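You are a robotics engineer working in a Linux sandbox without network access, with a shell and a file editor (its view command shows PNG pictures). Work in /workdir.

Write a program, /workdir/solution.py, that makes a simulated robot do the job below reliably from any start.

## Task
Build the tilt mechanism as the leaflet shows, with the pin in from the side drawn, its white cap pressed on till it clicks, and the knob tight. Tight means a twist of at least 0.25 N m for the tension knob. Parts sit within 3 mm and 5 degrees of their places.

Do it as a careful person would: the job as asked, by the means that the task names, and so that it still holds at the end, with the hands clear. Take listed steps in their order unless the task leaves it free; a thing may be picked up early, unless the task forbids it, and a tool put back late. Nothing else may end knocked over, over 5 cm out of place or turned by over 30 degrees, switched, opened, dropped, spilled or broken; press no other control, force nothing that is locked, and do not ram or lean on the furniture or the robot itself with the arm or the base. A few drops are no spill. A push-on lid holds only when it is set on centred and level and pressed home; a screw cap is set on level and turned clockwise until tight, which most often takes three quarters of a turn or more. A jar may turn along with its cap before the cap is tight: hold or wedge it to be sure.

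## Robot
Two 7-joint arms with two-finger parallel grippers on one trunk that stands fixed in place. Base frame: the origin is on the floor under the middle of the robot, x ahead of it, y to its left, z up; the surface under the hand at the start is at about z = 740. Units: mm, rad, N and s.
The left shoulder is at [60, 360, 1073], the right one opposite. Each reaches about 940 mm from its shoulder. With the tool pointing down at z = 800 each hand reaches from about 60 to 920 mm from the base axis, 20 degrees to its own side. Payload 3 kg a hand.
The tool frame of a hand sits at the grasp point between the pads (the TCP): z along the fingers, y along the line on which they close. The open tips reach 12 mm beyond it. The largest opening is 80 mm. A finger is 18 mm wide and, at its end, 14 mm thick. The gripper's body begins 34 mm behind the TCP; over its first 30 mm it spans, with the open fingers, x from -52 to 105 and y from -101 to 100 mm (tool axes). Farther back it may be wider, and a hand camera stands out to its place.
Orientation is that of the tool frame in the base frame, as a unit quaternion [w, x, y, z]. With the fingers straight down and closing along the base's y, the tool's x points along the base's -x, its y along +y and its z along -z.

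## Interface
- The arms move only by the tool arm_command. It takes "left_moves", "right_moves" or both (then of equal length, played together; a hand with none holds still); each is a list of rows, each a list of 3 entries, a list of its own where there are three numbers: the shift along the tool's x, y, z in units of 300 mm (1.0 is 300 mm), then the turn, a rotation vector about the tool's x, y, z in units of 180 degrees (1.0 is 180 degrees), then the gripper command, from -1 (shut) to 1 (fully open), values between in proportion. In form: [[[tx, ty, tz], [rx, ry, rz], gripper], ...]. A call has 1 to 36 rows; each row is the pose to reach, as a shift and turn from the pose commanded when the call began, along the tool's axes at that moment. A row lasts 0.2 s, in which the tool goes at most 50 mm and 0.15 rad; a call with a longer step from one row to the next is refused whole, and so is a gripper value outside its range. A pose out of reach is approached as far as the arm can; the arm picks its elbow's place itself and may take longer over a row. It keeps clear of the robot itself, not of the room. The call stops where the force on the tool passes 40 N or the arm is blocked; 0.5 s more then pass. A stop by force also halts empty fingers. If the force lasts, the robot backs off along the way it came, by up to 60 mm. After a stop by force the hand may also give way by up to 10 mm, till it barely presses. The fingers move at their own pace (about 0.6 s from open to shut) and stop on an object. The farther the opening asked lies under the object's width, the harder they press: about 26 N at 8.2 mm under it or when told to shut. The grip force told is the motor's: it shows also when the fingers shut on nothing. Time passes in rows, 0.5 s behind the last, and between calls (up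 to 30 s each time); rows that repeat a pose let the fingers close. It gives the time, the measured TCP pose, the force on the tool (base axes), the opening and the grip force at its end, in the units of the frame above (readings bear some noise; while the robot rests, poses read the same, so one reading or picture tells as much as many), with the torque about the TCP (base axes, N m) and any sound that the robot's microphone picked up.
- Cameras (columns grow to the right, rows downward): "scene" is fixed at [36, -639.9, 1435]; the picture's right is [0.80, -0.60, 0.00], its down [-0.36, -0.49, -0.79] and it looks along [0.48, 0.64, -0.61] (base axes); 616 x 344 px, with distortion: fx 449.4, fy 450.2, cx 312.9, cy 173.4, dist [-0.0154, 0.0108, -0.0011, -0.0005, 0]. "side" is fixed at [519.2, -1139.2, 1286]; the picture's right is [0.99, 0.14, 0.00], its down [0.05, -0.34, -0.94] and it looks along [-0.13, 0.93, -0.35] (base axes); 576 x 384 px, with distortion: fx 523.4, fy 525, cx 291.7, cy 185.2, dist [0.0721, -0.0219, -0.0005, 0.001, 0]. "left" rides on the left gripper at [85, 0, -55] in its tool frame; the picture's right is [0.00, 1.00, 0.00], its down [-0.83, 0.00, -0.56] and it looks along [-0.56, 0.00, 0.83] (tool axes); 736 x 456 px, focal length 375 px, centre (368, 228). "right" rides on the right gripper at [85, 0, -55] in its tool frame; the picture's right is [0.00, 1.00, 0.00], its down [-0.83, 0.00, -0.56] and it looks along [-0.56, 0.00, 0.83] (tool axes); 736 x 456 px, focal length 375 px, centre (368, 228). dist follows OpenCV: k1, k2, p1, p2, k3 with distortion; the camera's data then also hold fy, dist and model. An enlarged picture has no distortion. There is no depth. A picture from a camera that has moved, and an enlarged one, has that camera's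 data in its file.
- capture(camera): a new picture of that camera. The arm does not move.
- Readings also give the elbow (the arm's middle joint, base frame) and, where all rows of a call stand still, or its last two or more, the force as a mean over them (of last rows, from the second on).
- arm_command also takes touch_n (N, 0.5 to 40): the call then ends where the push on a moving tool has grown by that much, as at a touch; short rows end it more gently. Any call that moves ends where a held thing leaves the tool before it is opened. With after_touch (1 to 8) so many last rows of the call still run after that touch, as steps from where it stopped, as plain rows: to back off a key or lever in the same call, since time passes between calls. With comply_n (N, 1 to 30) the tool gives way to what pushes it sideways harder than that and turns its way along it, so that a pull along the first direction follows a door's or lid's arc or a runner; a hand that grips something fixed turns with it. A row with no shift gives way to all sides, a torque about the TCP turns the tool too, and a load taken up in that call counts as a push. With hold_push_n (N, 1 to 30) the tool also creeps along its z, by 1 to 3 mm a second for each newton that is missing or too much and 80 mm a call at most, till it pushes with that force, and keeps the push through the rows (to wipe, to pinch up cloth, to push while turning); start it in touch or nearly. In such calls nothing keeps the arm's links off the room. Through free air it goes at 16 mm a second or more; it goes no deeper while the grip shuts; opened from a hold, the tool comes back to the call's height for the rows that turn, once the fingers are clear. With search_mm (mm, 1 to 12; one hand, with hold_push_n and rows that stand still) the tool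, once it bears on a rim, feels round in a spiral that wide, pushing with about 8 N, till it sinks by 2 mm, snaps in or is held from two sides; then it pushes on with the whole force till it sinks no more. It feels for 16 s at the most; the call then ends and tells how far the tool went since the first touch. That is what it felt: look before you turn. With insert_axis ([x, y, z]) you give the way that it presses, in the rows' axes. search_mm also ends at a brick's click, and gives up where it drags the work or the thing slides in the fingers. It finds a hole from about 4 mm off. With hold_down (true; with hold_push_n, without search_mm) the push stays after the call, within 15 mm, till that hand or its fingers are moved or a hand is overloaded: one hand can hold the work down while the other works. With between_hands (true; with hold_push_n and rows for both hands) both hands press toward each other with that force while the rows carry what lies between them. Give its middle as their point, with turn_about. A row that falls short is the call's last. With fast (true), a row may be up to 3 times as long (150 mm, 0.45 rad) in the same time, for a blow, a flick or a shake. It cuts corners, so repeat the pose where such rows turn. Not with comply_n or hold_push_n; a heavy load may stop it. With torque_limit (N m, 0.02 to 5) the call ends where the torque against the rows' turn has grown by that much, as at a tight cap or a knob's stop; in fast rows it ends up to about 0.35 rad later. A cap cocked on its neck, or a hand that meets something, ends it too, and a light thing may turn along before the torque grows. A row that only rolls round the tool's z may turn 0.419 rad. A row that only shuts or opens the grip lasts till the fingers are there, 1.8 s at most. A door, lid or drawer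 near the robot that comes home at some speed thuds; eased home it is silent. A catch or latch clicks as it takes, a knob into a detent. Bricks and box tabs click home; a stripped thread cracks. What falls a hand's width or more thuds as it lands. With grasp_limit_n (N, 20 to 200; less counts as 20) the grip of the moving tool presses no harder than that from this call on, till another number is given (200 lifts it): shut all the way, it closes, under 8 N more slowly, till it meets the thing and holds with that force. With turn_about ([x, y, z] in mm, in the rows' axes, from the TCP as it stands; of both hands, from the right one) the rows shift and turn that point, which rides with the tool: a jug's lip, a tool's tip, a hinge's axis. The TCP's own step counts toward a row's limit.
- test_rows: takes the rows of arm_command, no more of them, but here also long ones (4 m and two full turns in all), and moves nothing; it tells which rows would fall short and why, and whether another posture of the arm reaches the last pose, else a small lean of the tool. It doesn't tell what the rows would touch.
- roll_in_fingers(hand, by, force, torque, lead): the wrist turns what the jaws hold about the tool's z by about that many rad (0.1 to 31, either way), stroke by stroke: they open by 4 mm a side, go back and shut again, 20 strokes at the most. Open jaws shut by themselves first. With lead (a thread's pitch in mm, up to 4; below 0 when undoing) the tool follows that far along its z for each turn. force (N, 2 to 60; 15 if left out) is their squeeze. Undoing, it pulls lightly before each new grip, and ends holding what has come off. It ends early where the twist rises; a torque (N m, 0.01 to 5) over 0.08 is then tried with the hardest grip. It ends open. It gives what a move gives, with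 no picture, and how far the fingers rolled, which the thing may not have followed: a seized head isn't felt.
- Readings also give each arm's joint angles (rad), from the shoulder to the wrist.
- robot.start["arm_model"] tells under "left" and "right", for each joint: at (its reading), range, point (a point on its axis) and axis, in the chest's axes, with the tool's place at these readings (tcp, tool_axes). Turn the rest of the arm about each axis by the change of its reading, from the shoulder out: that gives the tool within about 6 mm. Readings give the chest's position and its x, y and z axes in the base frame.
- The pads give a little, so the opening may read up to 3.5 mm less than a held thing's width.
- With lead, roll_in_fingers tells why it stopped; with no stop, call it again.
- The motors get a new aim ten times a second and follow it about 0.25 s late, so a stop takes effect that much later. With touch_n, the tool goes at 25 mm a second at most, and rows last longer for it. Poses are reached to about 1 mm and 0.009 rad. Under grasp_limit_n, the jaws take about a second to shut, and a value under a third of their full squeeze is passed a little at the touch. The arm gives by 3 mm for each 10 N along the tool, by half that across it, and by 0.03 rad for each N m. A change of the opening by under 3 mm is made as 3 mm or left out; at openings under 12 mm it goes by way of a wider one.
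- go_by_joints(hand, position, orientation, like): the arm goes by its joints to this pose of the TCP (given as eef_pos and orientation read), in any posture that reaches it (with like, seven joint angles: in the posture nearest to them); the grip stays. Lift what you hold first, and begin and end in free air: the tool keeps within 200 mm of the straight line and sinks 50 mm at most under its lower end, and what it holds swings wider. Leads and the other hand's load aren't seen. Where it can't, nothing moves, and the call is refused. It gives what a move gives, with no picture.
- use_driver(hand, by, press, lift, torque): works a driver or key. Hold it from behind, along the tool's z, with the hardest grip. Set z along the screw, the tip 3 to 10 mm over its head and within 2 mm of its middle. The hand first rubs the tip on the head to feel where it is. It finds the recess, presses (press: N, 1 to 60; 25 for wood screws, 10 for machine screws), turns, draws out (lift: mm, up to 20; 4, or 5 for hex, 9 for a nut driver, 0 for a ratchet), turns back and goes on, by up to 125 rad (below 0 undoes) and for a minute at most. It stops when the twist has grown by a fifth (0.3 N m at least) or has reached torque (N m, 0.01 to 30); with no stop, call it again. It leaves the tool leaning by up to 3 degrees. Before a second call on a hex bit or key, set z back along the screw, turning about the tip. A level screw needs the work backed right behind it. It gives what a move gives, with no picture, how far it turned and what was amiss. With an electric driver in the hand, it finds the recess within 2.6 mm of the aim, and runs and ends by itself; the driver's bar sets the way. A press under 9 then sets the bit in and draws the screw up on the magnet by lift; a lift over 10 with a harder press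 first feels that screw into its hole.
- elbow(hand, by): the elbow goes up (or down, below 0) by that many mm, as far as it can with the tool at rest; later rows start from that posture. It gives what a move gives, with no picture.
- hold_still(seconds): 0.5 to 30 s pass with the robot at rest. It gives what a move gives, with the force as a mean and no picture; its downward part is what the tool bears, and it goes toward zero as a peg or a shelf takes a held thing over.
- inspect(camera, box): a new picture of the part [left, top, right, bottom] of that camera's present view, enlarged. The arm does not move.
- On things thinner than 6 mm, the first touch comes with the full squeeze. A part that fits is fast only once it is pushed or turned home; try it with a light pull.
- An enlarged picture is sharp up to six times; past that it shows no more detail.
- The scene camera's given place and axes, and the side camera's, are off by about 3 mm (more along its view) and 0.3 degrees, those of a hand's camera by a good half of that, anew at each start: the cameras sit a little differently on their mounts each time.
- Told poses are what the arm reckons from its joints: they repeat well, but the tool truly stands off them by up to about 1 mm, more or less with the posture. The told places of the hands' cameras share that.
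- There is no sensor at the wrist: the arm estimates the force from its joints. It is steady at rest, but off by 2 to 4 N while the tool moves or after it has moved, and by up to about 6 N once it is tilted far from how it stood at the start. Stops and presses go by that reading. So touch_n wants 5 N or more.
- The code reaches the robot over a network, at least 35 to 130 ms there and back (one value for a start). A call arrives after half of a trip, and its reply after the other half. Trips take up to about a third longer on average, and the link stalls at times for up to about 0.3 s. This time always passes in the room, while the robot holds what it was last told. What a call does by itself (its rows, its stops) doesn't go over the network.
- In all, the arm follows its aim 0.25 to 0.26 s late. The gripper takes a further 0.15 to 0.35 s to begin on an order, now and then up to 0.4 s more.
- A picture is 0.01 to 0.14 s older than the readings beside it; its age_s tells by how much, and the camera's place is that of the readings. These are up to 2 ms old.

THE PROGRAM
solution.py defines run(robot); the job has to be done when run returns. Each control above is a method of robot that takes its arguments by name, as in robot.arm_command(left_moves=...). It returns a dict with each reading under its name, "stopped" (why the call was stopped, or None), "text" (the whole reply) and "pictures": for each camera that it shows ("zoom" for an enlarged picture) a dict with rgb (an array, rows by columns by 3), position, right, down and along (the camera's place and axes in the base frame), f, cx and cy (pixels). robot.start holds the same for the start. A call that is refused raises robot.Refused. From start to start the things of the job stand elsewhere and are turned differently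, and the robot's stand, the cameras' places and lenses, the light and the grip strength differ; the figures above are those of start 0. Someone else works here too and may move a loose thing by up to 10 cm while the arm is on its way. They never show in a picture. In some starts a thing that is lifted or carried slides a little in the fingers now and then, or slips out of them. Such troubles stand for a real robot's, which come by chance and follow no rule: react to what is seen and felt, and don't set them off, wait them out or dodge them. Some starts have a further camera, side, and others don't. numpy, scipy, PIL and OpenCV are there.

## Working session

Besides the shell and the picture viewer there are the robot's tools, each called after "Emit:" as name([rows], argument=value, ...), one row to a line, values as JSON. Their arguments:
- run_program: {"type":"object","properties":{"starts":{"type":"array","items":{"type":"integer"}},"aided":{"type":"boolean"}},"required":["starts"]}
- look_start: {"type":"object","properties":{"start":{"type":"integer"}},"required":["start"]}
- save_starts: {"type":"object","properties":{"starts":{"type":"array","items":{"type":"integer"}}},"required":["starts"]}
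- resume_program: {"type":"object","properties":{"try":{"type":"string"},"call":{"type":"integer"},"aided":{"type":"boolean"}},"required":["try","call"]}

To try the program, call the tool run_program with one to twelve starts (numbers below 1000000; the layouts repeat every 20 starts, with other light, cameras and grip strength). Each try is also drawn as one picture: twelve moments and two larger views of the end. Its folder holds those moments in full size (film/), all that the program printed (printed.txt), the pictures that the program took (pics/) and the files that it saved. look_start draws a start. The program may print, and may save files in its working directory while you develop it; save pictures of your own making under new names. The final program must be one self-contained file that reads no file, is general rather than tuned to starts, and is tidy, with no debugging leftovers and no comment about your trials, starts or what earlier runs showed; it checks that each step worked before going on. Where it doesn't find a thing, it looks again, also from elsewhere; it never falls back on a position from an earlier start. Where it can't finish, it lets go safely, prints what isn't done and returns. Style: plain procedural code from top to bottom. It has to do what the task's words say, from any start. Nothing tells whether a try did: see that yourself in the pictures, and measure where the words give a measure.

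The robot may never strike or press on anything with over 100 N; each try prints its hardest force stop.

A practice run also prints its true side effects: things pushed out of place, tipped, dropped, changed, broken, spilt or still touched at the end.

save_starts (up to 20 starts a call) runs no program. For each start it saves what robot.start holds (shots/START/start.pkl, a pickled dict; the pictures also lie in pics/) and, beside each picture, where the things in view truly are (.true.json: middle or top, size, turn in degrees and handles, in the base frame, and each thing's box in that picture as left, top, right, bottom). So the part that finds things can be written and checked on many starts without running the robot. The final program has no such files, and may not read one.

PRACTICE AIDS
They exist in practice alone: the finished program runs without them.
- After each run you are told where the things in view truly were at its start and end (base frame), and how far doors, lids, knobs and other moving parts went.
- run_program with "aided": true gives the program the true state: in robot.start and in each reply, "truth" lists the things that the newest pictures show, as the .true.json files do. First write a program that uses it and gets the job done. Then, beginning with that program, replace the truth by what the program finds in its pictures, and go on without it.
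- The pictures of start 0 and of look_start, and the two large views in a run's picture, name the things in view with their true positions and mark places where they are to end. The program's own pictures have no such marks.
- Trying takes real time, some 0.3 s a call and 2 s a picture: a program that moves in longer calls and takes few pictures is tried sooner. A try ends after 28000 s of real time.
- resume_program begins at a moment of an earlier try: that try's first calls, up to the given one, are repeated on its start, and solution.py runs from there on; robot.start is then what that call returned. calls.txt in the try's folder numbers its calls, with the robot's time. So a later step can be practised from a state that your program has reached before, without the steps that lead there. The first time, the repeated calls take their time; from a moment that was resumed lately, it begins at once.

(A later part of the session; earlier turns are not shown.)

Emit:
run_program(starts=[488,489,490,491,492,493,494,495,496,497,498,499])

```text
start 488: the program ran to its end; ended at 542 s after 346 calls; force stops 0; side effects: none; picture: runs/054_start488/film.png
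truly, at the start (base frame, mm): seat plate middle [615.0, -64.0, 791.0], turned -91.0 degrees; rubber stop middle [656.0, 132.0, 745.0], turned 69.0 degrees; rubber stop middle [502.0, 380.0, 745.0], turned 138.0 degrees; rocker housing middle [665.0, 266.0, 770.0], turned -9.0 degrees; pivot pin middle [595.0, 302.0, 770.0], turned 0.0 degrees; spring cup middle [448.0, -138.0, 745.0], turned -108.0 degrees; tilt spring middle [590.0, -326.0, 760.0], turned 7.0 degrees; spring cover middle [877.0, -309.0, 753.0], turned -106.0 degrees; pin cap middle [507.0, -190.0, 769.0], turned 180.0 degrees; tension knob middle [645.0, -205.0, 754.0], turned -85.0 degrees
truly, at the end (base frame, mm): seat plate middle [637.0, -12.0, 791.0], turned -90.0 degrees; rubber stop middle [716.0, -11.0, 752.0], turned 177.0 degrees; rubber stop middle [571.0, -11.0, 752.0], turned 108.0 degrees; rocker housing middle [643.0, -11.0, 787.0], turned -90.0 degrees; pivot pin middle [637.0, -11.0, 770.0], turned 0.0 degrees; spring cup middle [687.0, -12.0, 790.0], turned -124.0 degrees; tilt spring middle [687.0, -12.0, 808.0], turned 10.0 degrees; spring cover middle [687.0, -11.0, 817.0], turned -61.0 degrees; pin cap middle [637.0, -51.0, 770.0], turned -180.0 degrees; tension knob middle [687.0, -11.0, 845.0], turned 54.0 degrees
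The tilt mechanism is built.

start 489: the program ran to its end; ended at 576 s after 357 calls; force stops 0; side effects: none; picture: runs/054_start489/film.png
truly, at the start (base frame, mm): seat plate middle [592.0, 93.0, 791.0], turned 30.0 degrees; rubber stop middle [471.0, 365.0, 745.0], turned -12.0 degrees; rubber stop middle [417.0, 161.0, 745.0], turned 126.0 degrees; rocker housing middle [591.0, 300.0, 770.0], turned -90.0 degrees; pivot pin middle [545.0, 402.0, 770.0], turned 0.0 degrees; spring cup middle [669.0, -88.0, 745.0], turned 128.0 degrees; tilt spring middle [524.0, -196.0, 760.0], turned 26.0 degrees; spring cover middle [409.0, -13.0, 753.0], turned -124.0 degrees; pin cap middle [457.0, -90.0, 769.0], turned 180.0 degrees; tension knob middle [638.0, -225.0, 754.0], turned 118.0 degrees; leaflet middle [871.0, -21.0, 873.0], turned -83.0 degrees
truly, at the end (base frame, mm): seat plate middle [588.0, 90.0, 791.0], turned -90.0 degrees; rubber stop middle [522.0, 91.0, 752.0], turned -92.0 degrees; rubber stop middle [667.0, 89.0, 752.0], turned -162.0 degrees; rocker housing middle [593.0, 90.0, 787.0], turned -91.0 degrees; pivot pin middle [587.0, 91.0, 770.0], turned 0.0 degrees; spring cup middle [638.0, 90.0, 790.0], turned 135.0 degrees; tilt spring middle [637.0, 90.0, 808.0], turned 14.0 degrees; spring cover middle [638.0, 91.0, 817.0], turned -124.0 degrees; pin cap middle [587.0, 51.0, 770.0], turned 180.0 degrees; tension knob middle [638.0, 90.0, 845.0], turned -113.0 degrees
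the second rubber stop: the stop is not under the hand
The tilt mechanism is built.

start 490: the program ran to its end; ended at 638 s after 402 calls; force stops 0; side effects: none; picture: runs/054_start490/film.png
truly, at the start (base frame, mm): seat plate middle [699.0, 135.0, 791.0], turned -86.0 degrees; rubber stop middle [508.0, 139.0, 745.0], turned 29.0 degrees; rubber stop middle [469.0, 202.0, 745.0], turned 114.0 degrees; rocker housing middle [783.0, 432.0, 770.0], turned -9.0 degrees; pivot pin middle [644.0, 452.0, 770.0], turned 0.0 degrees; spring cup middle [729.0, -21.0, 745.0], turned -72.0 degrees; tilt spring middle [498.0, 27.0, 760.0], turned -93.0 degrees; spring cover middle [693.0, -192.0, 753.0], turned -31.0 degrees; pin cap middle [557.0, -40.0, 769.0], turned 180.0 degrees; tension knob middle [663.0, 290.0, 754.0], turned -156.0 degrees
truly, at the end (base frame, mm): seat plate middle [641.0, 96.0, 791.0], turned -91.0 degrees; rubber stop middle [720.0, 95.0, 752.0], turned 57.0 degrees; rubber stop middle [575.0, 97.0, 752.0], turned 119.0 degrees; rocker housing middle [647.0, 96.0, 787.0], turned -91.0 degrees; pivot pin middle [642.0, 97.0, 770.0], turned 179.0 degrees; spring cup middle [691.0, 95.0, 790.0], turned -61.0 degrees; tilt spring middle [691.0, 96.0, 808.0], turned -51.0 degrees; spring cover middle [691.0, 96.0, 817.0], turned -18.0 degrees; pin cap middle [641.0, 56.0, 770.0], turned 179.0 degrees; tension knob middle [691.0, 95.0, 845.0], turned -14.0 degrees
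the first rubber stop: the stop has slipped out of the fingers
the pin: the pin has slipped out of the fingers
The tilt mechanism is built.

start 491: the program ran to its end; ended at 659 s after 427 calls; force stops 0; side effects: none; picture: runs/054_start491/film.png
truly, at the start (base frame, mm): seat plate middle [470.0, 71.0, 791.0], turned 173.0 degrees; rubber stop middle [392.0, 242.0, 745.0], turned -30.0 degrees; rubber stop middle [580.0, 250.0, 745.0], turned 60.0 degrees; rocker housing middle [522.0, 332.0, 770.0], turned 179.0 degrees; pivot pin middle [445.0, 352.0, 770.0], turned 0.0 degrees; spring cup middle [491.0, -358.0, 745.0], turned -104.0 degrees; tilt spring middle [662.0, -323.0, 760.0], turned -157.0 degrees; spring cover middle [330.0, -59.0, 753.0], turned 133.0 degrees; pin cap middle [357.0, -140.0, 769.0], turned 180.0 degrees; tension knob middle [484.0, -206.0, 754.0], turned -140.0 degrees; leaflet middle [739.0, 57.0, 873.0], turned -89.0 degrees
truly, at the end (base frame, mm): seat plate middle [488.0, 38.0, 791.0], turned -90.0 degrees; rubber stop middle [422.0, 39.0, 752.0], turned -46.0 degrees; rubber stop middle [567.0, 38.0, 752.0], turned 89.0 degrees; rocker housing middle [494.0, 39.0, 787.0], turned -90.0 degrees; pivot pin middle [489.0, 39.0, 770.0], turned 0.0 degrees; spring cup middle [538.0, 38.0, 790.0], turned -56.0 degrees; tilt spring middle [538.0, 37.0, 808.0], turned -146.0 degrees; spring cover middle [538.0, 39.0, 817.0], turned 133.0 degrees; pin cap middle [489.0, -2.0, 770.0], turned 180.0 degrees; tension knob middle [538.0, 38.0, 845.0], turned -31.0 degrees; masking tape middle [825.0, -390.0, 752.0], turned -90.0 degrees; folding rule middle [845.0, 460.0, 757.0], turned -80.0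 degrees
placing the plate: the plate has slipped out of the fingers
the spring: the spring has slipped out of the fingers
The tilt mechanism is built.

start 492: the program ran to its end; ended at 562 s after 352 calls; force stops 0; side effects: none; picture: runs/054_start492/film.png
truly, at the start (base frame, mm): seat plate middle [697.0, 101.0, 791.0], turned 1.0 degrees; rubber stop middle [473.0, 401.0, 745.0], turned 23.0 degrees; rubber stop middle [437.0, 8.0, 745.0], turned 161.0 degrees; rocker housing middle [493.0, 275.0, 770.0], turned -66.0 degrees; pivot pin middle [595.0, 402.0, 770.0], turned 0.0 degrees; spring cup middle [651.0, -348.0, 745.0], turned -85.0 degrees; tilt spring middle [432.0, -102.0, 760.0], turned 161.0 degrees; spring cover middle [746.0, -125.0, 753.0], turned -99.0 degrees; pin cap middle [507.0, -90.0, 769.0], turned 180.0 degrees; tension knob middle [545.0, -179.0, 754.0], turned 3.0 degrees
truly, at the end (base frame, mm): seat plate middle [610.0, 72.0, 791.0], turned -90.0 degrees; rubber stop middle [544.0, 73.0, 752.0], turned -6.0 degrees; rubber stop middle [689.0, 71.0, 752.0], turned -109.0 degrees; rocker housing middle [615.0, 71.0, 787.0], turned -91.0 degrees; pivot pin middle [610.0, 73.0, 770.0], turned 0.0 degrees; spring cup middle [661.0, 72.0, 790.0], turned -56.0 degrees; tilt spring middle [660.0, 71.0, 808.0], turned 133.0 degrees; spring cover middle [661.0, 72.0, 817.0], turned -85.0 degrees; pin cap middle [610.0, 32.0, 770.0], turned 180.0 degrees; tension knob middle [660.0, 72.0, 845.0], turned 114.0 degrees
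The tilt mechanism is built.

start 493: the program ran to its end; ended at 560 s after 363 calls; force stops 0; side effects: none; picture: runs/054_start493/film.png
truly, at the start (base frame, mm): seat plate middle [582.0, -54.0, 791.0], turned -174.0 degrees; rubber stop middle [448.0, 98.0, 745.0], turned 24.0 degrees; rubber stop middle [620.0, 154.0, 745.0], turned 34.0 degrees; rocker housing middle [710.0, 261.0, 770.0], turned -64.0 degrees; pivot pin middle [595.0, 302.0, 770.0], turned 0.0 degrees; spring cup middle [680.0, -368.0, 745.0], turned 69.0 degrees; tilt spring middle [559.0, -275.0, 760.0], turned -160.0 degrees; spring cover middle [476.0, -309.0, 753.0], turned 140.0 degrees; pin cap middle [507.0, -190.0, 769.0], turned 180.0 degrees; tension knob middle [710.0, -269.0, 754.0], turned 119.0 degrees
truly, at the end (base frame, mm): seat plate middle [645.0, -38.0, 791.0], turned -86.0 degrees; rubber stop middle [724.0, -33.0, 752.0], turned 152.0 degrees; rubber stop middle [579.0, -42.0, 752.0], turned 9.0 degrees; rocker housing middle [651.0, -37.0, 787.0], turned -86.0 degrees; pivot pin middle [645.0, -37.0, 770.0], turned 4.0 degrees; spring cup middle [695.0, -35.0, 790.0], turned 88.0 degrees; tilt spring middle [695.0, -35.0, 808.0], turned -145.0 degrees; spring cover middle [695.0, -35.0, 817.0], turned 142.0 degrees; pin cap middle [647.0, -78.0, 770.0], turned -176.0 degrees; tension knob middle [695.0, -35.0, 845.0], turned -58.0 degrees
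the first rubber stop: the plate is not where it was
The tilt mechanism is built.

start 494: the program ran to its end; ended at 573 s after 369 calls; force stops 0; side effects: none; picture: runs/054_start494/film.png
truly, at the start (base frame, mm): seat plate middle [617.0, 80.0, 791.0], turned 178.0 degrees; rubber stop middle [685.0, 421.0, 745.0], turned -162.0 degrees; rubber stop middle [439.0, 247.0, 745.0], turned 146.0 degrees; rocker housing middle [708.0, 265.0, 770.0], turned -106.0 degrees; pivot pin middle [595.0, 352.0, 770.0], turned 0.0 degrees; spring cup middle [570.0, -182.0, 745.0], turned 170.0 degrees; tilt spring middle [458.0, -298.0, 760.0], turned 46.0 degrees; spring cover middle [758.0, -148.0, 753.0], turned 22.0 degrees; pin cap middle [507.0, -140.0, 769.0], turned 180.0 degrees; tension knob middle [582.0, -296.0, 754.0], turned -150.0 degrees
truly, at the end (base frame, mm): seat plate middle [633.0, 36.0, 791.0], turned -90.0 degrees; rubber stop middle [567.0, 37.0, 752.0], turned 168.0 degrees; rubber stop middle [711.0, 36.0, 752.0], turned -155.0 degrees; rocker housing middle [638.0, 37.0, 787.0], turned -91.0 degrees; pivot pin middle [632.0, 38.0, 770.0], turned 0.0 degrees; spring cup middle [683.0, 37.0, 790.0], turned 153.0 degrees; tilt spring middle [683.0, 37.0, 808.0], turned 54.0 degrees; spring cover middle [682.0, 37.0, 817.0], turned 35.0 degrees; pin cap middle [632.0, -3.0, 770.0], turned 180.0 degrees; tension knob middle [683.0, 36.0, 845.0], turned -16.0 degrees
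The tilt mechanism is built.

start 495: the program ran to its end; ended at 583 s after 367 calls; force stops 0; side effects: none; picture: runs/054_start495/film.png
truly, at the start (base frame, mm): seat plate middle [609.0, -99.0, 790.0], turned -88.0 degrees; rubber stop middle [481.0, 330.0, 745.0], turned 54.0 degrees; rubber stop middle [711.0, 337.0, 745.0], turned -24.0 degrees; rocker housing middle [433.0, 207.0, 770.0], turned -24.0 degrees; pivot pin middle [544.0, 352.0, 770.0], turned 0.0 degrees; spring cup middle [428.0, -301.0, 745.0], turned 161.0 degrees; tilt spring middle [396.0, -156.0, 760.0], turned -42.0 degrees; spring cover middle [680.0, -250.0, 753.0], turned 26.0 degrees; pin cap middle [457.0, -140.0, 769.0], turned 180.0 degrees; tension knob middle [506.0, -296.0, 754.0], turned 176.0 degrees; leaflet middle [875.0, 73.0, 873.0], turned -103.0 degrees
truly, at the end (base frame, mm): seat plate middle [592.0, 41.0, 791.0], turned -90.0 degrees; rubber stop middle [527.0, 41.0, 752.0], turned -55.0 degrees; rocker housing middle [598.0, 41.0, 787.0], turned -90.0 degrees; pivot pin middle [592.0, 42.0, 770.0], turned 0.0 degrees; spring cup middle [642.0, 41.0, 790.0], turned -170.0 degrees; tilt spring middle [642.0, 40.0, 808.0], turned -28.0 degrees; spring cover middle [641.0, 40.0, 817.0], turned 41.0 degrees; pin cap middle [592.0, 1.0, 770.0], turned -180.0 degrees; tension knob middle [642.0, 41.0, 845.0], turned -127.0 degrees
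the knob: the knob has slipped out of the fingers
The tilt mechanism is built.

start 496: the program ran to its end; ended at 587 s after 352 calls; force stops 0; side effects: none; picture: runs/054_start496/film.png
truly, at the start (base frame, mm): seat plate middle [640.0, -104.0, 791.0], turned 172.0 degrees; rubber stop middle [518.0, -62.0, 745.0], turned -173.0 degrees; rubber stop middle [726.0, 79.0, 745.0], turned -10.0 degrees; rocker housing middle [737.0, 198.0, 770.0], turned 13.0 degrees; pivot pin middle [644.0, 252.0, 770.0], turned 0.0 degrees; spring cup middle [612.0, -351.0, 745.0], turned 90.0 degrees; tilt spring middle [496.0, -360.0, 760.0], turned 141.0 degrees; spring cover middle [849.0, -379.0, 753.0], turned -69.0 degrees; pin cap middle [557.0, -240.0, 769.0], turned 180.0 degrees; tension knob middle [793.0, -224.0, 754.0], turned 159.0 degrees
truly, at the end (base frame, mm): seat plate middle [647.0, -28.0, 791.0], turned -90.0 degrees; rubber stop middle [725.0, -28.0, 752.0], turned 171.0 degrees; rubber stop middle [581.0, -28.0, 752.0], turned -10.0 degrees; rocker housing middle [653.0, -28.0, 787.0], turned -90.0 degrees; pivot pin middle [646.0, -27.0, 770.0], turned 1.0 degrees; spring cup middle [697.0, -28.0, 790.0], turned 119.0 degrees; tilt spring middle [696.0, -29.0, 808.0], turned 149.0 degrees; spring cover middle [696.0, -28.0, 817.0], turned -40.0 degrees; pin cap middle [647.0, -68.0, 770.0], turned -179.0 degrees; tension knob middle [697.0, -28.0, 845.0], turned -11.0 degrees
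The tilt mechanism is built.

start 497: the program ran to its end; ended at 658 s after 426 calls; force stops 0; side effects: none; picture: runs/054_start497/film.png
truly, at the start (base frame, mm): seat plate middle [591.0, 142.0, 791.0], turned -178.0 degrees; rubber stop middle [495.0, 381.0, 745.0], turned 14.0 degrees; rubber stop middle [724.0, 396.0, 745.0], turned 51.0 degrees; rocker housing middle [636.0, 291.0, 770.0], turned -91.0 degrees; pivot pin middle [594.0, 402.0, 770.0], turned 0.0 degrees; spring cup middle [606.0, -145.0, 745.0], turned -138.0 degrees; tilt spring middle [759.0, -154.0, 760.0], turned 19.0 degrees; spring cover middle [483.0, -235.0, 753.0], turned 155.0 degrees; pin cap middle [507.0, -90.0, 769.0], turned 180.0 degrees; tension knob middle [451.0, 17.0, 754.0], turned 82.0 degrees; leaflet middle [922.0, 50.0, 873.0], turned -93.0 degrees
truly, at the end (base frame, mm): seat plate middle [616.0, 65.0, 791.0], turned -90.0 degrees; rubber stop middle [696.0, 65.0, 752.0], turned 45.0 degrees; rubber stop middle [550.0, 66.0, 752.0], turned 43.0 degrees; rocker housing middle [622.0, 65.0, 787.0], turned -91.0 degrees; pivot pin middle [616.0, 66.0, 770.0], turned 0.0 degrees; spring cup middle [666.0, 66.0, 790.0], turned -132.0 degrees; tilt spring middle [667.0, 66.0, 808.0], turned 30.0 degrees; spring cover middle [666.0, 66.0, 817.0], turned 170.0 degrees; pin cap middle [617.0, 26.0, 770.0], turned -180.0 degrees; tension knob middle [667.0, 66.0, 845.0], turned -147.0 degrees
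the second rubber stop: the stop has slipped out of the fingers
the cup: the cup is not under the hand
The tilt mechanism is built.

start 498: the program ran to its end; ended at 574 s after 357 calls; force stops 0; side effects: none; picture: runs/054_start498/film.png
truly, at the start (base frame, mm): seat plate middle [635.0, 117.0, 791.0], turned 90.0 degrees; rubber stop middle [614.0, -1.0, 745.0], turned 148.0 degrees; rubber stop middle [650.0, 344.0, 745.0], turned 145.0 degrees; rocker housing middle [742.0, 403.0, 770.0], turned -9.0 degrees; pivot pin middle [594.0, 452.0, 770.0], turned 0.0 degrees; spring cup middle [643.0, -133.0, 745.0], turned 149.0 degrees; tilt spring middle [466.0, 6.0, 760.0], turned -159.0 degrees; spring cover middle [746.0, -159.0, 753.0], turned -75.0 degrees; pin cap middle [507.0, -40.0, 769.0], turned 180.0 degrees; tension knob middle [546.0, -173.0, 754.0], turned -85.0 degrees; leaflet middle [927.0, 65.0, 873.0], turned -95.0 degrees
truly, at the end (base frame, mm): seat plate middle [575.0, 121.0, 791.0], turned -90.0 degrees; rubber stop middle [509.0, 122.0, 752.0], turned 118.0 degrees; rubber stop middle [653.0, 120.0, 752.0], turned 174.0 degrees; rocker housing middle [581.0, 121.0, 787.0], turned -91.0 degrees; pivot pin middle [575.0, 122.0, 770.0], turned 0.0 degrees; spring cup middle [625.0, 121.0, 790.0], turned 149.0 degrees; tilt spring middle [625.0, 121.0, 808.0], turned 179.0 degrees; spring cover middle [625.0, 121.0, 817.0], turned -45.0 degrees; pin cap middle [575.0, 82.0, 770.0], turned 180.0 degrees; tension knob middle [625.0, 121.0, 845.0], turned 55.0 degrees
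The tilt mechanism is built.

start 499: the program ran to its end; ended at 572 s after 374 calls; force stops 0; side effects: none; picture: runs/054_start499/film.png
truly, at the start (base frame, mm): seat plate middle [655.0, 209.0, 791.0], turned -136.0 degrees; rubber stop middle [746.0, 505.0, 745.0], turned -25.0 degrees; rubber stop middle [704.0, 394.0, 745.0], turned 30.0 degrees; rocker housing middle [473.0, 226.0, 770.0], turned 174.0 degrees; pivot pin middle [594.0, 452.0, 770.0], turned 0.0 degrees; spring cup middle [524.0, -157.0, 745.0], turned 123.0 degrees; tilt spring middle [591.0, -65.0, 760.0], turned -50.0 degrees; spring cover middle [754.0, -216.0, 753.0], turned 17.0 degrees; pin cap middle [507.0, -40.0, 769.0], turned 180.0 degrees; tension knob middle [656.0, -66.0, 754.0], turned 3.0 degrees
truly, at the end (base frame, mm): seat plate middle [610.0, 79.0, 791.0], turned -90.0 degrees; rubber stop middle [544.0, 80.0, 752.0], turned -56.0 degrees; rubber stop middle [689.0, 79.0, 752.0], turned 89.0 degrees; rocker housing middle [616.0, 80.0, 787.0], turned -91.0 degrees; pivot pin middle [610.0, 80.0, 770.0], turned 0.0 degrees; spring cup middle [660.0, 79.0, 790.0], turned 122.0 degrees; tilt spring middle [660.0, 80.0, 808.0], turned -31.0 degrees; spring cover middle [660.0, 80.0, 817.0], turned 31.0 degrees; pin cap middle [610.0, 40.0, 770.0], turned -180.0 degrees; tension knob middle [660.0, 79.0, 845.0], turned 102.0 degrees
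The tilt mechanism is built.
```

View /workdir/runs/054_start495/film.png

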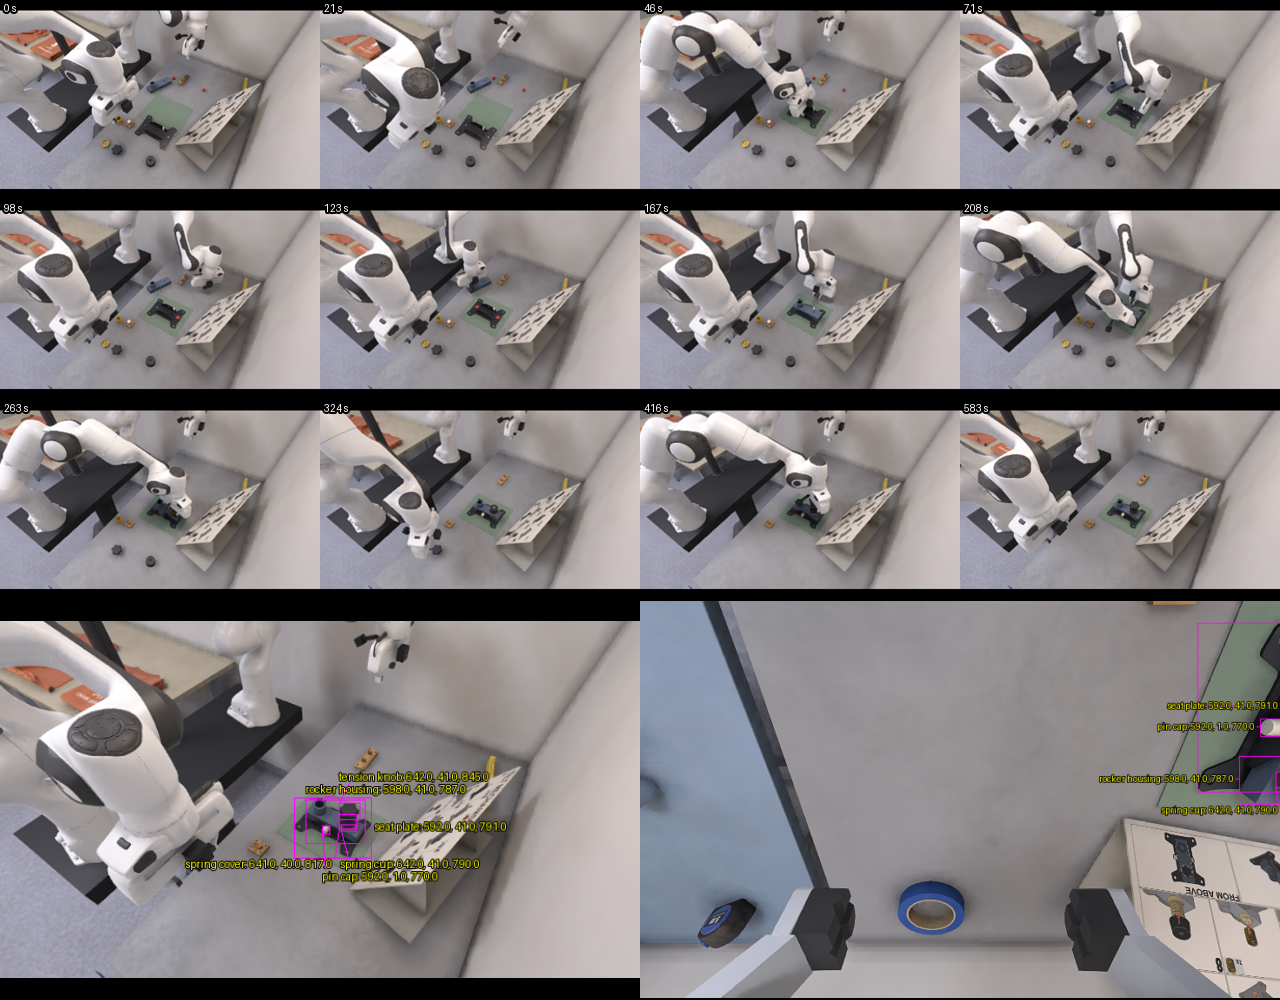

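```bash
cd /workdir && ls runs/054_start495/pics | grep png | tr '\n' ' ' | cut -c1-2500; cat montage.py | head -20
```

```text
000_left.png 000_right.png 000_scene.png 000_side.png 001_left.png 002_right.png 005_left.png 006_zoom.png 007_zoom.png 008_zoom.png 009_zoom.png 010_zoom.png 011_right.png 012_zoom.png 016_left.png 017_zoom.png 018_zoom.png 019_right.png 021_zoom.png 022_zoom.png 025_left.png 026_zoom.png 028_zoom.png 029_right.png 032_left.png 033_right.png 034_zoom.png 035_zoom.png 040_zoom.png 041_right.png 045_zoom.png 053_zoom.png 059_zoom.png 064_zoom.png 065_left.png 069_zoom.png 079_zoom.png 080_zoom.png 084_zoom.png 085_zoom.png 090_zoom.png 091_zoom.png 095_zoom.png 096_left.png 100_zoom.png 108_zoom.png 109_zoom.png 113_zoom.png 114_zoom.png 121_zoom.png 122_zoom.png 125_zoom.png 126_left.png 127_zoom.png 131_zoom.png 141_zoom.png 142_zoom.png 143_zoom.png 144_zoom.png 151_zoom.png 152_zoom.png 158_zoom.png 159_left.png 163_zoom.png 172_zoom.png 173_zoom.png 176_zoom.png 178_zoom.png 180_zoom.png 182_zoom.png 186_zoom.png 187_zoom.png 191_zoom.png 192_right.png 196_zoom.png 205_zoom.png 206_zoom.png 209_zoom.png 212_zoom.png 214_zoom.png 215_zoom.png 218_zoom.png 227_zoom.png 229_zoom.png 239_zoom.png 240_zoom.png 245_zoom.png 246_right.png 247_zoom.png 251_zoom.png 259_zoom.png 260_zoom.png 266_zoom.png 267_zoom.png 270_zoom.png 271_right.png 275_zoom.png 283_zoom.png 284_zoom.png 290_zoom.png 291_zoom.png 293_zoom.png 294_right.png 297_zoom.png 304_zoom.png 305_zoom.png 312_zoom.png 313_zoom.png 315_zoom.png 316_right.png 320_zoom.png 333_left.png 334_zoom.png 335_right.png 336_zoom.png 337_zoom.png 341_zoom.png 342_right.png 345_zoom.png 352_zoom.png 353_zoom.png 360_zoom.png 361_zoom.png 368_zoom.png 369_zoom.png 375_zoom.png 376_zoom.png 
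import sys
from PIL import Image
# usage: montage.py out cols scale rot files...
out, cols, scale, rot = sys.argv[1], int(sys.argv[2]), float(sys.argv[3]), int(sys.argv[4])
ims=[Image.open(f).convert('RGB').rotate(rot,expand=True) for f in sys.argv[5:]]
ims=[i.resize((int(i.width*scale),int(i.height*scale)),Image.LANCZOS) for i in ims]
w=max(i.width for i in ims);h=max(i.height for i in ims)
W=Image.new('RGB',(w*cols,h*((len(ims)+cols-1)//cols)))
for k,i in enumerate(ims): W.paste(i,((k%cols)*w,(k//cols)*h))
W.save(out)
```

```bash
cd /workdir && P=runs/054_start495/pics; python montage.py m.png 2 0.7 180 $P/090_zoom.png $P/091_zoom.png $P/121_zoom.png $P/122_zoom.png
```

```text
(no output)
```

View /workdir/m.png

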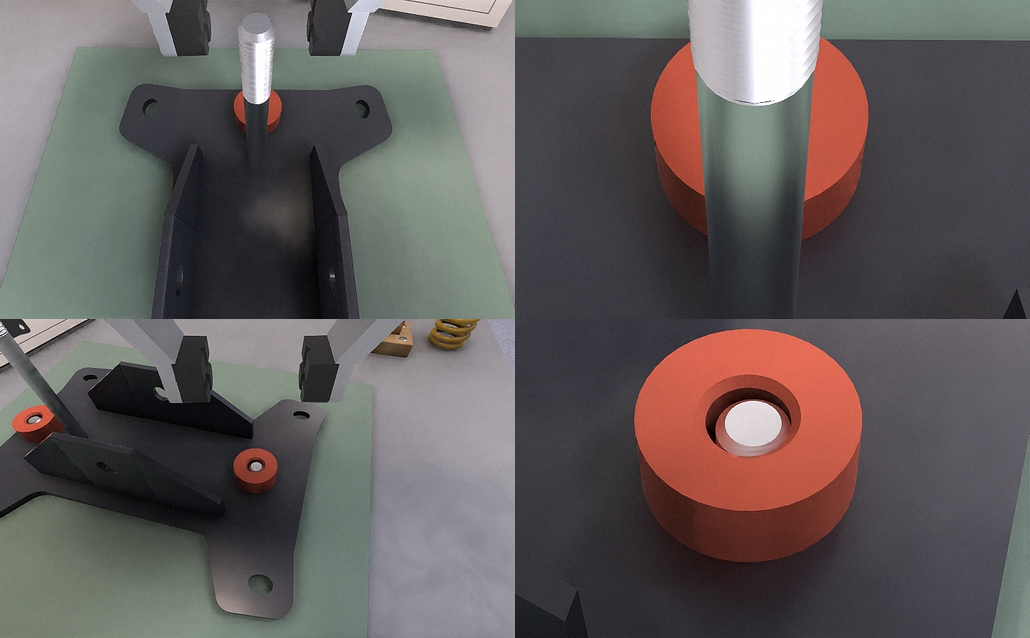

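Emit:
run_program(starts=[500,501,502,503,504,505,506,507,508,509,510,511])

```text
start 500: the program ran to its end; ended at 741 s after 444 calls; force stops 0; side effects: none; picture: runs/055_start500/film.png
truly, at the start (base frame, mm): seat plate middle [492.0, 1.0, 791.0], turned -99.0 degrees; rubber stop middle [307.0, -68.0, 745.0], turned 96.0 degrees; rubber stop middle [265.0, 106.0, 745.0], turned 160.0 degrees; rocker housing middle [405.0, 204.0, 770.0], turned 107.0 degrees; pivot pin middle [445.0, 352.0, 770.0], turned 0.0 degrees; spring cup middle [404.0, -213.0, 745.0], turned 73.0 degrees; tilt spring middle [482.0, -213.0, 760.0], turned 103.0 degrees; spring cover middle [559.0, -184.0, 753.0], turned -147.0 degrees; pin cap middle [357.0, -140.0, 769.0], turned 180.0 degrees; tension knob middle [453.0, -303.0, 754.0], turned 151.0 degrees; leaflet middle [733.0, 51.0, 873.0], turned -90.0 degrees; masking tape middle [825.0, -390.0, 752.0], turned -90.0 degrees; folding rule middle [845.0, 460.0, 757.0], turned -80.0 degrees
truly, at the end (base frame, mm): seat plate middle [489.0, 40.0, 791.0], turned -90.0 degrees; rubber stop middle [568.0, 40.0, 752.0], turned 20.0 degrees; rubber stop middle [423.0, 40.0, 752.0], turned 143.0 degrees; rocker housing middle [495.0, 41.0, 787.0], turned -90.0 degrees; pivot pin middle [489.0, 41.0, 770.0], turned 0.0 degrees; spring cup middle [538.0, 40.0, 790.0], turned 73.0 degrees; tilt spring middle [538.0, 40.0, 808.0], turned 100.0 degrees; spring cover middle [539.0, 41.0, 817.0], turned -132.0 degrees; pin cap middle [489.0, 1.0, 770.0], turned 180.0 degrees; tension knob middle [539.0, 40.0, 845.0], turned -82.0 degrees; masking tape middle [825.0, -390.0, 752.0], turned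 -90.0 degrees; folding rule middle [845.0, 460.0, 757.0], turned -80.0 degrees
the pin: the pin has slipped out of the fingers
The tilt mechanism is built.

start 501: the program ran to its end; ended at 573 s after 375 calls; force stops 0; side effects: none; picture: runs/055_start501/film.png
truly, at the start (base frame, mm): seat plate middle [518.0, 115.0, 791.0], turned 14.0 degrees; rubber stop middle [432.0, 471.0, 745.0], turned -79.0 degrees; rubber stop middle [460.0, 373.0, 745.0], turned -99.0 degrees; rocker housing middle [688.0, 368.0, 770.0], turned 28.0 degrees; pivot pin middle [545.0, 402.0, 770.0], turned 0.0 degrees; spring cup middle [529.0, -71.0, 745.0], turned -143.0 degrees; tilt spring middle [402.0, -84.0, 760.0], turned 25.0 degrees; spring cover middle [540.0, -257.0, 753.0], turned 57.0 degrees; pin cap middle [457.0, -90.0, 769.0], turned 180.0 degrees; tension knob middle [631.0, -118.0, 754.0], turned -170.0 degrees; leaflet middle [870.0, -2.0, 873.0], turned -90.0 degrees
truly, at the end (base frame, mm): seat plate middle [591.0, 91.0, 791.0], turned -90.0 degrees; rubber stop middle [670.0, 91.0, 752.0], turned -64.0 degrees; rubber stop middle [525.0, 92.0, 752.0], turned -145.0 degrees; rocker housing middle [597.0, 92.0, 787.0], turned -90.0 degrees; pivot pin middle [591.0, 92.0, 770.0], turned 0.0 degrees; spring cup middle [641.0, 92.0, 790.0], turned -128.0 degrees; tilt spring middle [642.0, 92.0, 808.0], turned 64.0 degrees; spring cover middle [641.0, 92.0, 817.0], turned 72.0 degrees; pin cap middle [591.0, 52.0, 770.0], turned 180.0 degrees; tension knob middle [641.0, 91.0, 845.0], turned -18.0 degrees
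The tilt mechanism is built.

start 502: the program ran to its end; ended at 609 s after 392 calls; force stops 0; side effects: none; picture: runs/055_start502/film.png
truly, at the start (base frame, mm): seat plate middle [726.0, 155.0, 791.0], turned 139.0 degrees; rubber stop middle [497.0, 99.0, 745.0], turned -119.0 degrees; rubber stop middle [481.0, 187.0, 745.0], turned 85.0 degrees; rocker housing middle [532.0, 461.0, 770.0], turned 89.0 degrees; pivot pin middle [645.0, 452.0, 770.0], turned 0.0 degrees; spring cup middle [588.0, -168.0, 745.0], turned 51.0 degrees; tilt spring middle [660.0, -127.0, 760.0], turned 156.0 degrees; spring cover middle [772.0, -203.0, 753.0], turned 126.0 degrees; pin cap middle [557.0, -40.0, 769.0], turned 180.0 degrees; tension knob middle [750.0, -59.0, 754.0], turned 34.0 degrees
truly, at the end (base frame, mm): seat plate middle [631.0, 79.0, 791.0], turned -91.0 degrees; rubber stop middle [565.0, 80.0, 752.0], turned -165.0 degrees; rubber stop middle [710.0, 78.0, 752.0], turned 161.0 degrees; rocker housing middle [637.0, 79.0, 787.0], turned -91.0 degrees; pivot pin middle [631.0, 80.0, 770.0], turned -1.0 degrees; spring cup middle [680.0, 78.0, 790.0], turned 64.0 degrees; tilt spring middle [680.0, 77.0, 808.0], turned 144.0 degrees; spring cover middle [681.0, 78.0, 817.0], turned 140.0 degrees; pin cap middle [631.0, 39.0, 770.0], turned 179.0 degrees; tension knob middle [681.0, 78.0, 845.0], turned 159.0 degrees
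The tilt mechanism is built.

start 503: the program ran to its end; ended at 628 s after 394 calls; force stops 0; side effects: none; picture: runs/055_start503/film.png
truly, at the start (base frame, mm): seat plate middle [585.0, 72.0, 791.0], turned -1.0 degrees; rubber stop middle [474.0, 87.0, 745.0], turned -68.0 degrees; rubber stop middle [499.0, 256.0, 745.0], turned 161.0 degrees; rocker housing middle [713.0, 360.0, 770.0], turned -150.0 degrees; pivot pin middle [594.0, 352.0, 770.0], turned 0.0 degrees; spring cup middle [594.0, -132.0, 745.0], turned -74.0 degrees; tilt spring middle [688.0, -101.0, 760.0], turned 147.0 degrees; spring cover middle [718.0, -166.0, 753.0], turned 88.0 degrees; pin cap middle [507.0, -140.0, 769.0], turned 180.0 degrees; tension knob middle [585.0, -239.0, 754.0], turned 11.0 degrees
truly, at the end (base frame, mm): seat plate middle [633.0, 38.0, 791.0], turned -90.0 degrees; rubber stop middle [567.0, 39.0, 752.0], turned -67.0 degrees; rubber stop middle [713.0, 37.0, 752.0], turned -136.0 degrees; rocker housing middle [640.0, 38.0, 787.0], turned -91.0 degrees; pivot pin middle [633.0, 39.0, 770.0], turned -1.0 degrees; spring cup middle [683.0, 37.0, 790.0], turned -90.0 degrees; tilt spring middle [684.0, 37.0, 808.0], turned 139.0 degrees; spring cover middle [684.0, 37.0, 817.0], turned 102.0 degrees; pin cap middle [633.0, -2.0, 770.0], turned 179.0 degrees; tension knob middle [683.0, 38.0, 845.0], turned 161.0 degrees
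the cup: the cup has slipped out of the fingers
The tilt mechanism is built.

start 504: the program ran to its end; ended at 563 s after 354 calls; force stops 0; side effects: none; picture: runs/055_start504/film.png
truly, at the start (base frame, mm): seat plate middle [545.0, 152.0, 791.0], turned -54.0 degrees; rubber stop middle [552.0, 304.0, 745.0], turned 141.0 degrees; rubber stop middle [467.0, 323.0, 745.0], turned -180.0 degrees; rocker housing middle [724.0, 412.0, 770.0], turned -38.0 degrees; pivot pin middle [595.0, 452.0, 770.0], turned 0.0 degrees; spring cup middle [699.0, -73.0, 745.0], turned -109.0 degrees; tilt spring middle [595.0, -104.0, 760.0], turned 123.0 degrees; spring cover middle [723.0, -178.0, 753.0], turned 172.0 degrees; pin cap middle [507.0, -40.0, 769.0], turned 180.0 degrees; tension knob middle [548.0, -256.0, 754.0], turned -159.0 degrees
truly, at the end (base frame, mm): seat plate middle [591.0, 103.0, 791.0], turned -90.0 degrees; rubber stop middle [524.0, 104.0, 752.0], turned 112.0 degrees; rubber stop middle [670.0, 102.0, 752.0], turned -132.0 degrees; rocker housing middle [596.0, 103.0, 787.0], turned -91.0 degrees; pivot pin middle [590.0, 104.0, 770.0], turned 0.0 degrees; spring cup middle [641.0, 103.0, 790.0], turned -110.0 degrees; tilt spring middle [642.0, 103.0, 808.0], turned 104.0 degrees; spring cover middle [641.0, 103.0, 817.0], turned -158.0 degrees; pin cap middle [590.0, 63.0, 770.0], turned 180.0 degrees; tension knob middle [641.0, 103.0, 845.0], turned -13.0 degrees
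the first rubber stop: the stop has slipped out of the fingers
The tilt mechanism is built.

start 505: the program ran to its end; ended at 605 s after 362 calls; force stops 0; side effects: none; picture: runs/055_start505/film.png
truly, at the start (base frame, mm): seat plate middle [658.0, 39.0, 791.0], turned 98.0 degrees; rubber stop middle [436.0, 306.0, 745.0], turned 129.0 degrees; rubber stop middle [466.0, 449.0, 745.0], turned 84.0 degrees; rocker housing middle [724.0, 258.0, 770.0], turned -138.0 degrees; pivot pin middle [594.0, 352.0, 770.0], turned 0.0 degrees; spring cup middle [466.0, -83.0, 745.0], turned 25.0 degrees; tilt spring middle [459.0, 20.0, 760.0], turned -5.0 degrees; spring cover middle [762.0, -244.0, 753.0], turned 45.0 degrees; pin cap middle [507.0, -140.0, 769.0], turned 180.0 degrees; tension knob middle [670.0, -152.0, 754.0], turned 172.0 degrees; leaflet middle [940.0, 70.0, 873.0], turned -96.0 degrees
truly, at the end (base frame, mm): seat plate middle [632.0, 40.0, 791.0], turned -90.0 degrees; rubber stop middle [712.0, 39.0, 752.0], turned 171.0 degrees; rubber stop middle [566.0, 40.0, 752.0], turned 37.0 degrees; rocker housing middle [639.0, 40.0, 787.0], turned -91.0 degrees; pivot pin middle [632.0, 41.0, 770.0], turned 0.0 degrees; spring cup middle [683.0, 40.0, 790.0], turned 39.0 degrees; tilt spring middle [683.0, 39.0, 808.0], turned 52.0 degrees; spring cover middle [682.0, 40.0, 817.0], turned 60.0 degrees; pin cap middle [632.0, 0.0, 770.0], turned 180.0 degrees; tension knob middle [682.0, 40.0, 845.0], turned -72.0 degrees
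The tilt mechanism is built.

start 506: the program ran to its end; ended at 619 s after 409 calls; force stops 0; side effects: none; picture: runs/055_start506/film.png
truly, at the start (base frame, mm): seat plate middle [421.0, -87.0, 791.0], turned -122.0 degrees; rubber stop middle [531.0, 292.0, 745.0], turned -7.0 degrees; rubber stop middle [372.0, 166.0, 745.0], turned -29.0 degrees; rocker housing middle [495.0, 132.0, 770.0], turned -105.0 degrees; pivot pin middle [445.0, 252.0, 770.0], turned 0.0 degrees; spring cup middle [509.0, -306.0, 745.0], turned -158.0 degrees; tilt spring middle [310.0, -278.0, 760.0], turned 174.0 degrees; spring cover middle [602.0, -219.0, 753.0], turned -93.0 degrees; pin cap middle [357.0, -240.0, 769.0], turned 180.0 degrees; tension knob middle [497.0, -385.0, 754.0], turned -140.0 degrees; leaflet middle [782.0, -44.0, 873.0], turned -102.0 degrees; folding rule middle [845.0, 360.0, 757.0], turned -80.0 degrees
truly, at the end (base frame, mm): seat plate middle [494.0, -58.0, 791.0], turned -91.0 degrees; rubber stop middle [573.0, -59.0, 752.0], turned 38.0 degrees; rubber stop middle [428.0, -56.0, 752.0], turned -76.0 degrees; rocker housing middle [499.0, -58.0, 787.0], turned -91.0 degrees; pivot pin middle [494.0, -57.0, 770.0], turned -1.0 degrees; spring cup middle [544.0, -58.0, 790.0], turned -129.0 degrees; tilt spring middle [544.0, -58.0, 808.0], turned 101.0 degrees; spring cover middle [544.0, -58.0, 817.0], turned -64.0 degrees; pin cap middle [493.0, -97.0, 770.0], turned 179.0 degrees; tension knob middle [544.0, -59.0, 845.0], turned -28.0 degrees; masking tape middle [825.0, -490.0, 752.0], turned -90.0 degrees; folding rule middle [845.0, 360.0, 757.0], turned -80.0 degrees
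The tilt mechanism is built.

start 507: the program ran to its end; ended at 691 s after 443 calls; force stops 0; side effects: none; picture: runs/055_start507/film.png
truly, at the start (base frame, mm): seat plate middle [707.0, 149.0, 791.0], turned 75.0 degrees; rubber stop middle [704.0, 441.0, 745.0], turned -51.0 degrees; rubber stop middle [487.0, 124.0, 745.0], turned -116.0 degrees; rocker housing middle [543.0, 406.0, 770.0], turned 32.0 degrees; pivot pin middle [644.0, 452.0, 770.0], turned 0.0 degrees; spring cup middle [630.0, -291.0, 745.0], turned -117.0 degrees; tilt spring middle [568.0, -117.0, 760.0], turned -108.0 degrees; spring cover middle [774.0, -59.0, 753.0], turned -67.0 degrees; pin cap middle [557.0, -40.0, 769.0], turned 180.0 degrees; tension knob middle [677.0, -128.0, 754.0], turned 69.0 degrees
truly, at the end (base frame, mm): seat plate middle [627.0, 88.0, 791.0], turned -91.0 degrees; rubber stop middle [561.0, 89.0, 752.0], turned -121.0 degrees; rubber stop middle [706.0, 86.0, 752.0], turned -45.0 degrees; rocker housing middle [633.0, 89.0, 787.0], turned -91.0 degrees; pivot pin middle [627.0, 89.0, 770.0], turned -1.0 degrees; spring cup middle [677.0, 88.0, 790.0], turned -1.0 degrees; tilt spring middle [678.0, 87.0, 808.0], turned -122.0 degrees; spring cover middle [678.0, 88.0, 817.0], turned -53.0 degrees; pin cap middle [626.0, 48.0, 770.0], turned 179.0 degrees; tension knob middle [677.0, 87.0, 845.0], turned -143.0 degrees
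the second rubber stop: the stop has slipped out of the fingers
the housing: the housing has shifted in the fingers
the housing: the housing has slipped out of the fingers
the cup: the cup has slipped out of the fingers
The tilt mechanism is built.

start 508: the program ran to its end; ended at 601 s after 385 calls; force stops 0; side effects: none; picture: runs/055_start508/film.png
truly, at the start (base frame, mm): seat plate middle [615.0, -64.0, 791.0], turned -91.0 degrees; rubber stop middle [656.0, 132.0, 745.0], turned 69.0 degrees; rubber stop middle [502.0, 380.0, 745.0], turned 138.0 degrees; rocker housing middle [665.0, 266.0, 770.0], turned -9.0 degrees; pivot pin middle [595.0, 302.0, 770.0], turned 0.0 degrees; spring cup middle [448.0, -138.0, 745.0], turned -108.0 degrees; tilt spring middle [590.0, -326.0, 760.0], turned 7.0 degrees; spring cover middle [877.0, -309.0, 753.0], turned -106.0 degrees; pin cap middle [507.0, -190.0, 769.0], turned 180.0 degrees; tension knob middle [645.0, -205.0, 754.0], turned -85.0 degrees; leaflet middle [948.0, 28.0, 873.0], turned -82.0 degrees
truly, at the end (base frame, mm): seat plate middle [638.0, -8.0, 791.0], turned -90.0 degrees; rubber stop middle [717.0, -9.0, 752.0], turned 175.0 degrees; rubber stop middle [572.0, -7.0, 752.0], turned 14.0 degrees; rocker housing middle [645.0, -8.0, 787.0], turned -90.0 degrees; pivot pin middle [638.0, -7.0, 770.0], turned 0.0 degrees; spring cup middle [687.0, -9.0, 790.0], turned -124.0 degrees; tilt spring middle [688.0, -8.0, 808.0], turned 24.0 degrees; spring cover middle [688.0, -7.0, 817.0], turned -62.0 degrees; pin cap middle [638.0, -47.0, 770.0], turned 180.0 degrees; tension knob middle [688.0, -8.0, 845.0], turned 47.0 degrees
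the second rubber stop: the stop has slipped out of the fingers
The tilt mechanism is built.

start 509: the program ran to its end; ended at 580 s after 369 calls; force stops 1, the hardest at 40 N; side effects: none; picture: runs/055_start509/film.png
truly, at the start (base frame, mm): seat plate middle [592.0, 93.0, 791.0], turned 30.0 degrees; rubber stop middle [471.0, 365.0, 745.0], turned -12.0 degrees; rubber stop middle [417.0, 161.0, 745.0], turned 126.0 degrees; rocker housing middle [591.0, 300.0, 770.0], turned -90.0 degrees; pivot pin middle [545.0, 402.0, 770.0], turned 0.0 degrees; spring cup middle [669.0, -88.0, 745.0], turned 128.0 degrees; tilt spring middle [524.0, -196.0, 760.0], turned 26.0 degrees; spring cover middle [409.0, -13.0, 753.0], turned -124.0 degrees; pin cap middle [457.0, -90.0, 769.0], turned 180.0 degrees; tension knob middle [638.0, -225.0, 754.0], turned 118.0 degrees; leaflet middle [871.0, -21.0, 873.0], turned -83.0 degrees; masking tape middle [925.0, -340.0, 752.0], turned -90.0 degrees
truly, at the end (base frame, mm): seat plate middle [590.0, 90.0, 791.0], turned -90.0 degrees; rubber stop middle [523.0, 90.0, 752.0], turned -72.0 degrees; rubber stop middle [669.0, 89.0, 752.0], turned -160.0 degrees; rocker housing middle [596.0, 90.0, 787.0], turned -91.0 degrees; pivot pin middle [589.0, 91.0, 770.0], turned 0.0 degrees; spring cup middle [639.0, 89.0, 790.0], turned 127.0 degrees; tilt spring middle [639.0, 89.0, 808.0], turned 20.0 degrees; spring cover middle [639.0, 89.0, 817.0], turned -130.0 degrees; pin cap middle [589.0, 51.0, 770.0], turned 180.0 degrees; tension knob middle [640.0, 89.0, 845.0], turned -143.0 degrees
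The tilt mechanism is built.

start 510: the program ran to its end; ended at 594 s after 368 calls; force stops 0; side effects: none; picture: runs/055_start510/film.png
truly, at the start (base frame, mm): seat plate middle [699.0, 135.0, 791.0], turned -86.0 degrees; rubber stop middle [508.0, 139.0, 745.0], turned 29.0 degrees; rubber stop middle [469.0, 202.0, 745.0], turned 114.0 degrees; rocker housing middle [784.0, 432.0, 770.0], turned -9.0 degrees; pivot pin middle [645.0, 452.0, 770.0], turned 0.0 degrees; spring cup middle [729.0, -21.0, 745.0], turned -72.0 degrees; tilt spring middle [498.0, 27.0, 760.0], turned -93.0 degrees; spring cover middle [693.0, -192.0, 753.0], turned -31.0 degrees; pin cap middle [557.0, -40.0, 769.0], turned 180.0 degrees; tension knob middle [663.0, 290.0, 754.0], turned -156.0 degrees
truly, at the end (base frame, mm): seat plate middle [639.0, 93.0, 791.0], turned -90.0 degrees; rubber stop middle [717.0, 92.0, 752.0], turned 58.0 degrees; rubber stop middle [573.0, 94.0, 752.0], turned 148.0 degrees; rocker housing middle [645.0, 93.0, 787.0], turned -91.0 degrees; pivot pin middle [638.0, 94.0, 770.0], turned 0.0 degrees; spring cup middle [689.0, 93.0, 790.0], turned -62.0 degrees; tilt spring middle [688.0, 93.0, 808.0], turned -55.0 degrees; spring cover middle [689.0, 93.0, 817.0], turned -17.0 degrees; pin cap middle [638.0, 53.0, 770.0], turned 180.0 degrees; tension knob middle [689.0, 93.0, 845.0], turned -12.0 degrees
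the first rubber stop: the stop has slipped out of the fingers
The tilt mechanism is built.

start 511: the program ran to its end; ended at 806 s after 529 calls; force stops 0; side effects: none; picture: runs/055_start511/film.png
truly, at the start (base frame, mm): seat plate middle [470.0, 71.0, 791.0], turned 173.0 degrees; rubber stop middle [392.0, 242.0, 745.0], turned -30.0 degrees; rubber stop middle [580.0, 250.0, 745.0], turned 60.0 degrees; rocker housing middle [521.0, 332.0, 770.0], turned 179.0 degrees; pivot pin middle [444.0, 352.0, 770.0], turned 0.0 degrees; spring cup middle [491.0, -358.0, 745.0], turned -104.0 degrees; tilt spring middle [663.0, -323.0, 760.0], turned -157.0 degrees; spring cover middle [330.0, -59.0, 753.0], turned 133.0 degrees; pin cap middle [357.0, -140.0, 769.0], turned 180.0 degrees; tension knob middle [485.0, -206.0, 754.0], turned -140.0 degrees; leaflet middle [739.0, 57.0, 873.0], turned -88.0 degrees
truly, at the end (base frame, mm): seat plate middle [489.0, 40.0, 791.0], turned -90.0 degrees; rubber stop middle [423.0, 40.0, 752.0], turned 134.0 degrees; rocker housing middle [496.0, 40.0, 787.0], turned -91.0 degrees; pivot pin middle [489.0, 41.0, 770.0], turned 0.0 degrees; spring cup middle [539.0, 40.0, 790.0], turned -87.0 degrees; tilt spring middle [539.0, 40.0, 808.0], turned -151.0 degrees; spring cover middle [540.0, 40.0, 817.0], turned 132.0 degrees; pin cap middle [489.0, 0.0, 770.0], turned 180.0 degrees; tension knob middle [539.0, 40.0, 845.0], turned -20.0 degrees; masking tape middle [825.0, -390.0, 752.0], turned -90.0 degrees; folding rule middle [845.0, 460.0, 757.0], turned -80.0 degrees
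the second rubber stop: the stop has slipped out of the fingers
the second rubber stop: the stop is not in its seat
the housing: the housing has slipped out of the fingers
the pin: the pin has slipped out of the fingers
the cup: the cup is not under the hand
the cup: the cup has slipped out of the fingers
the cup: the cup has slipped out of the fingers
The tilt mechanism is built.
```

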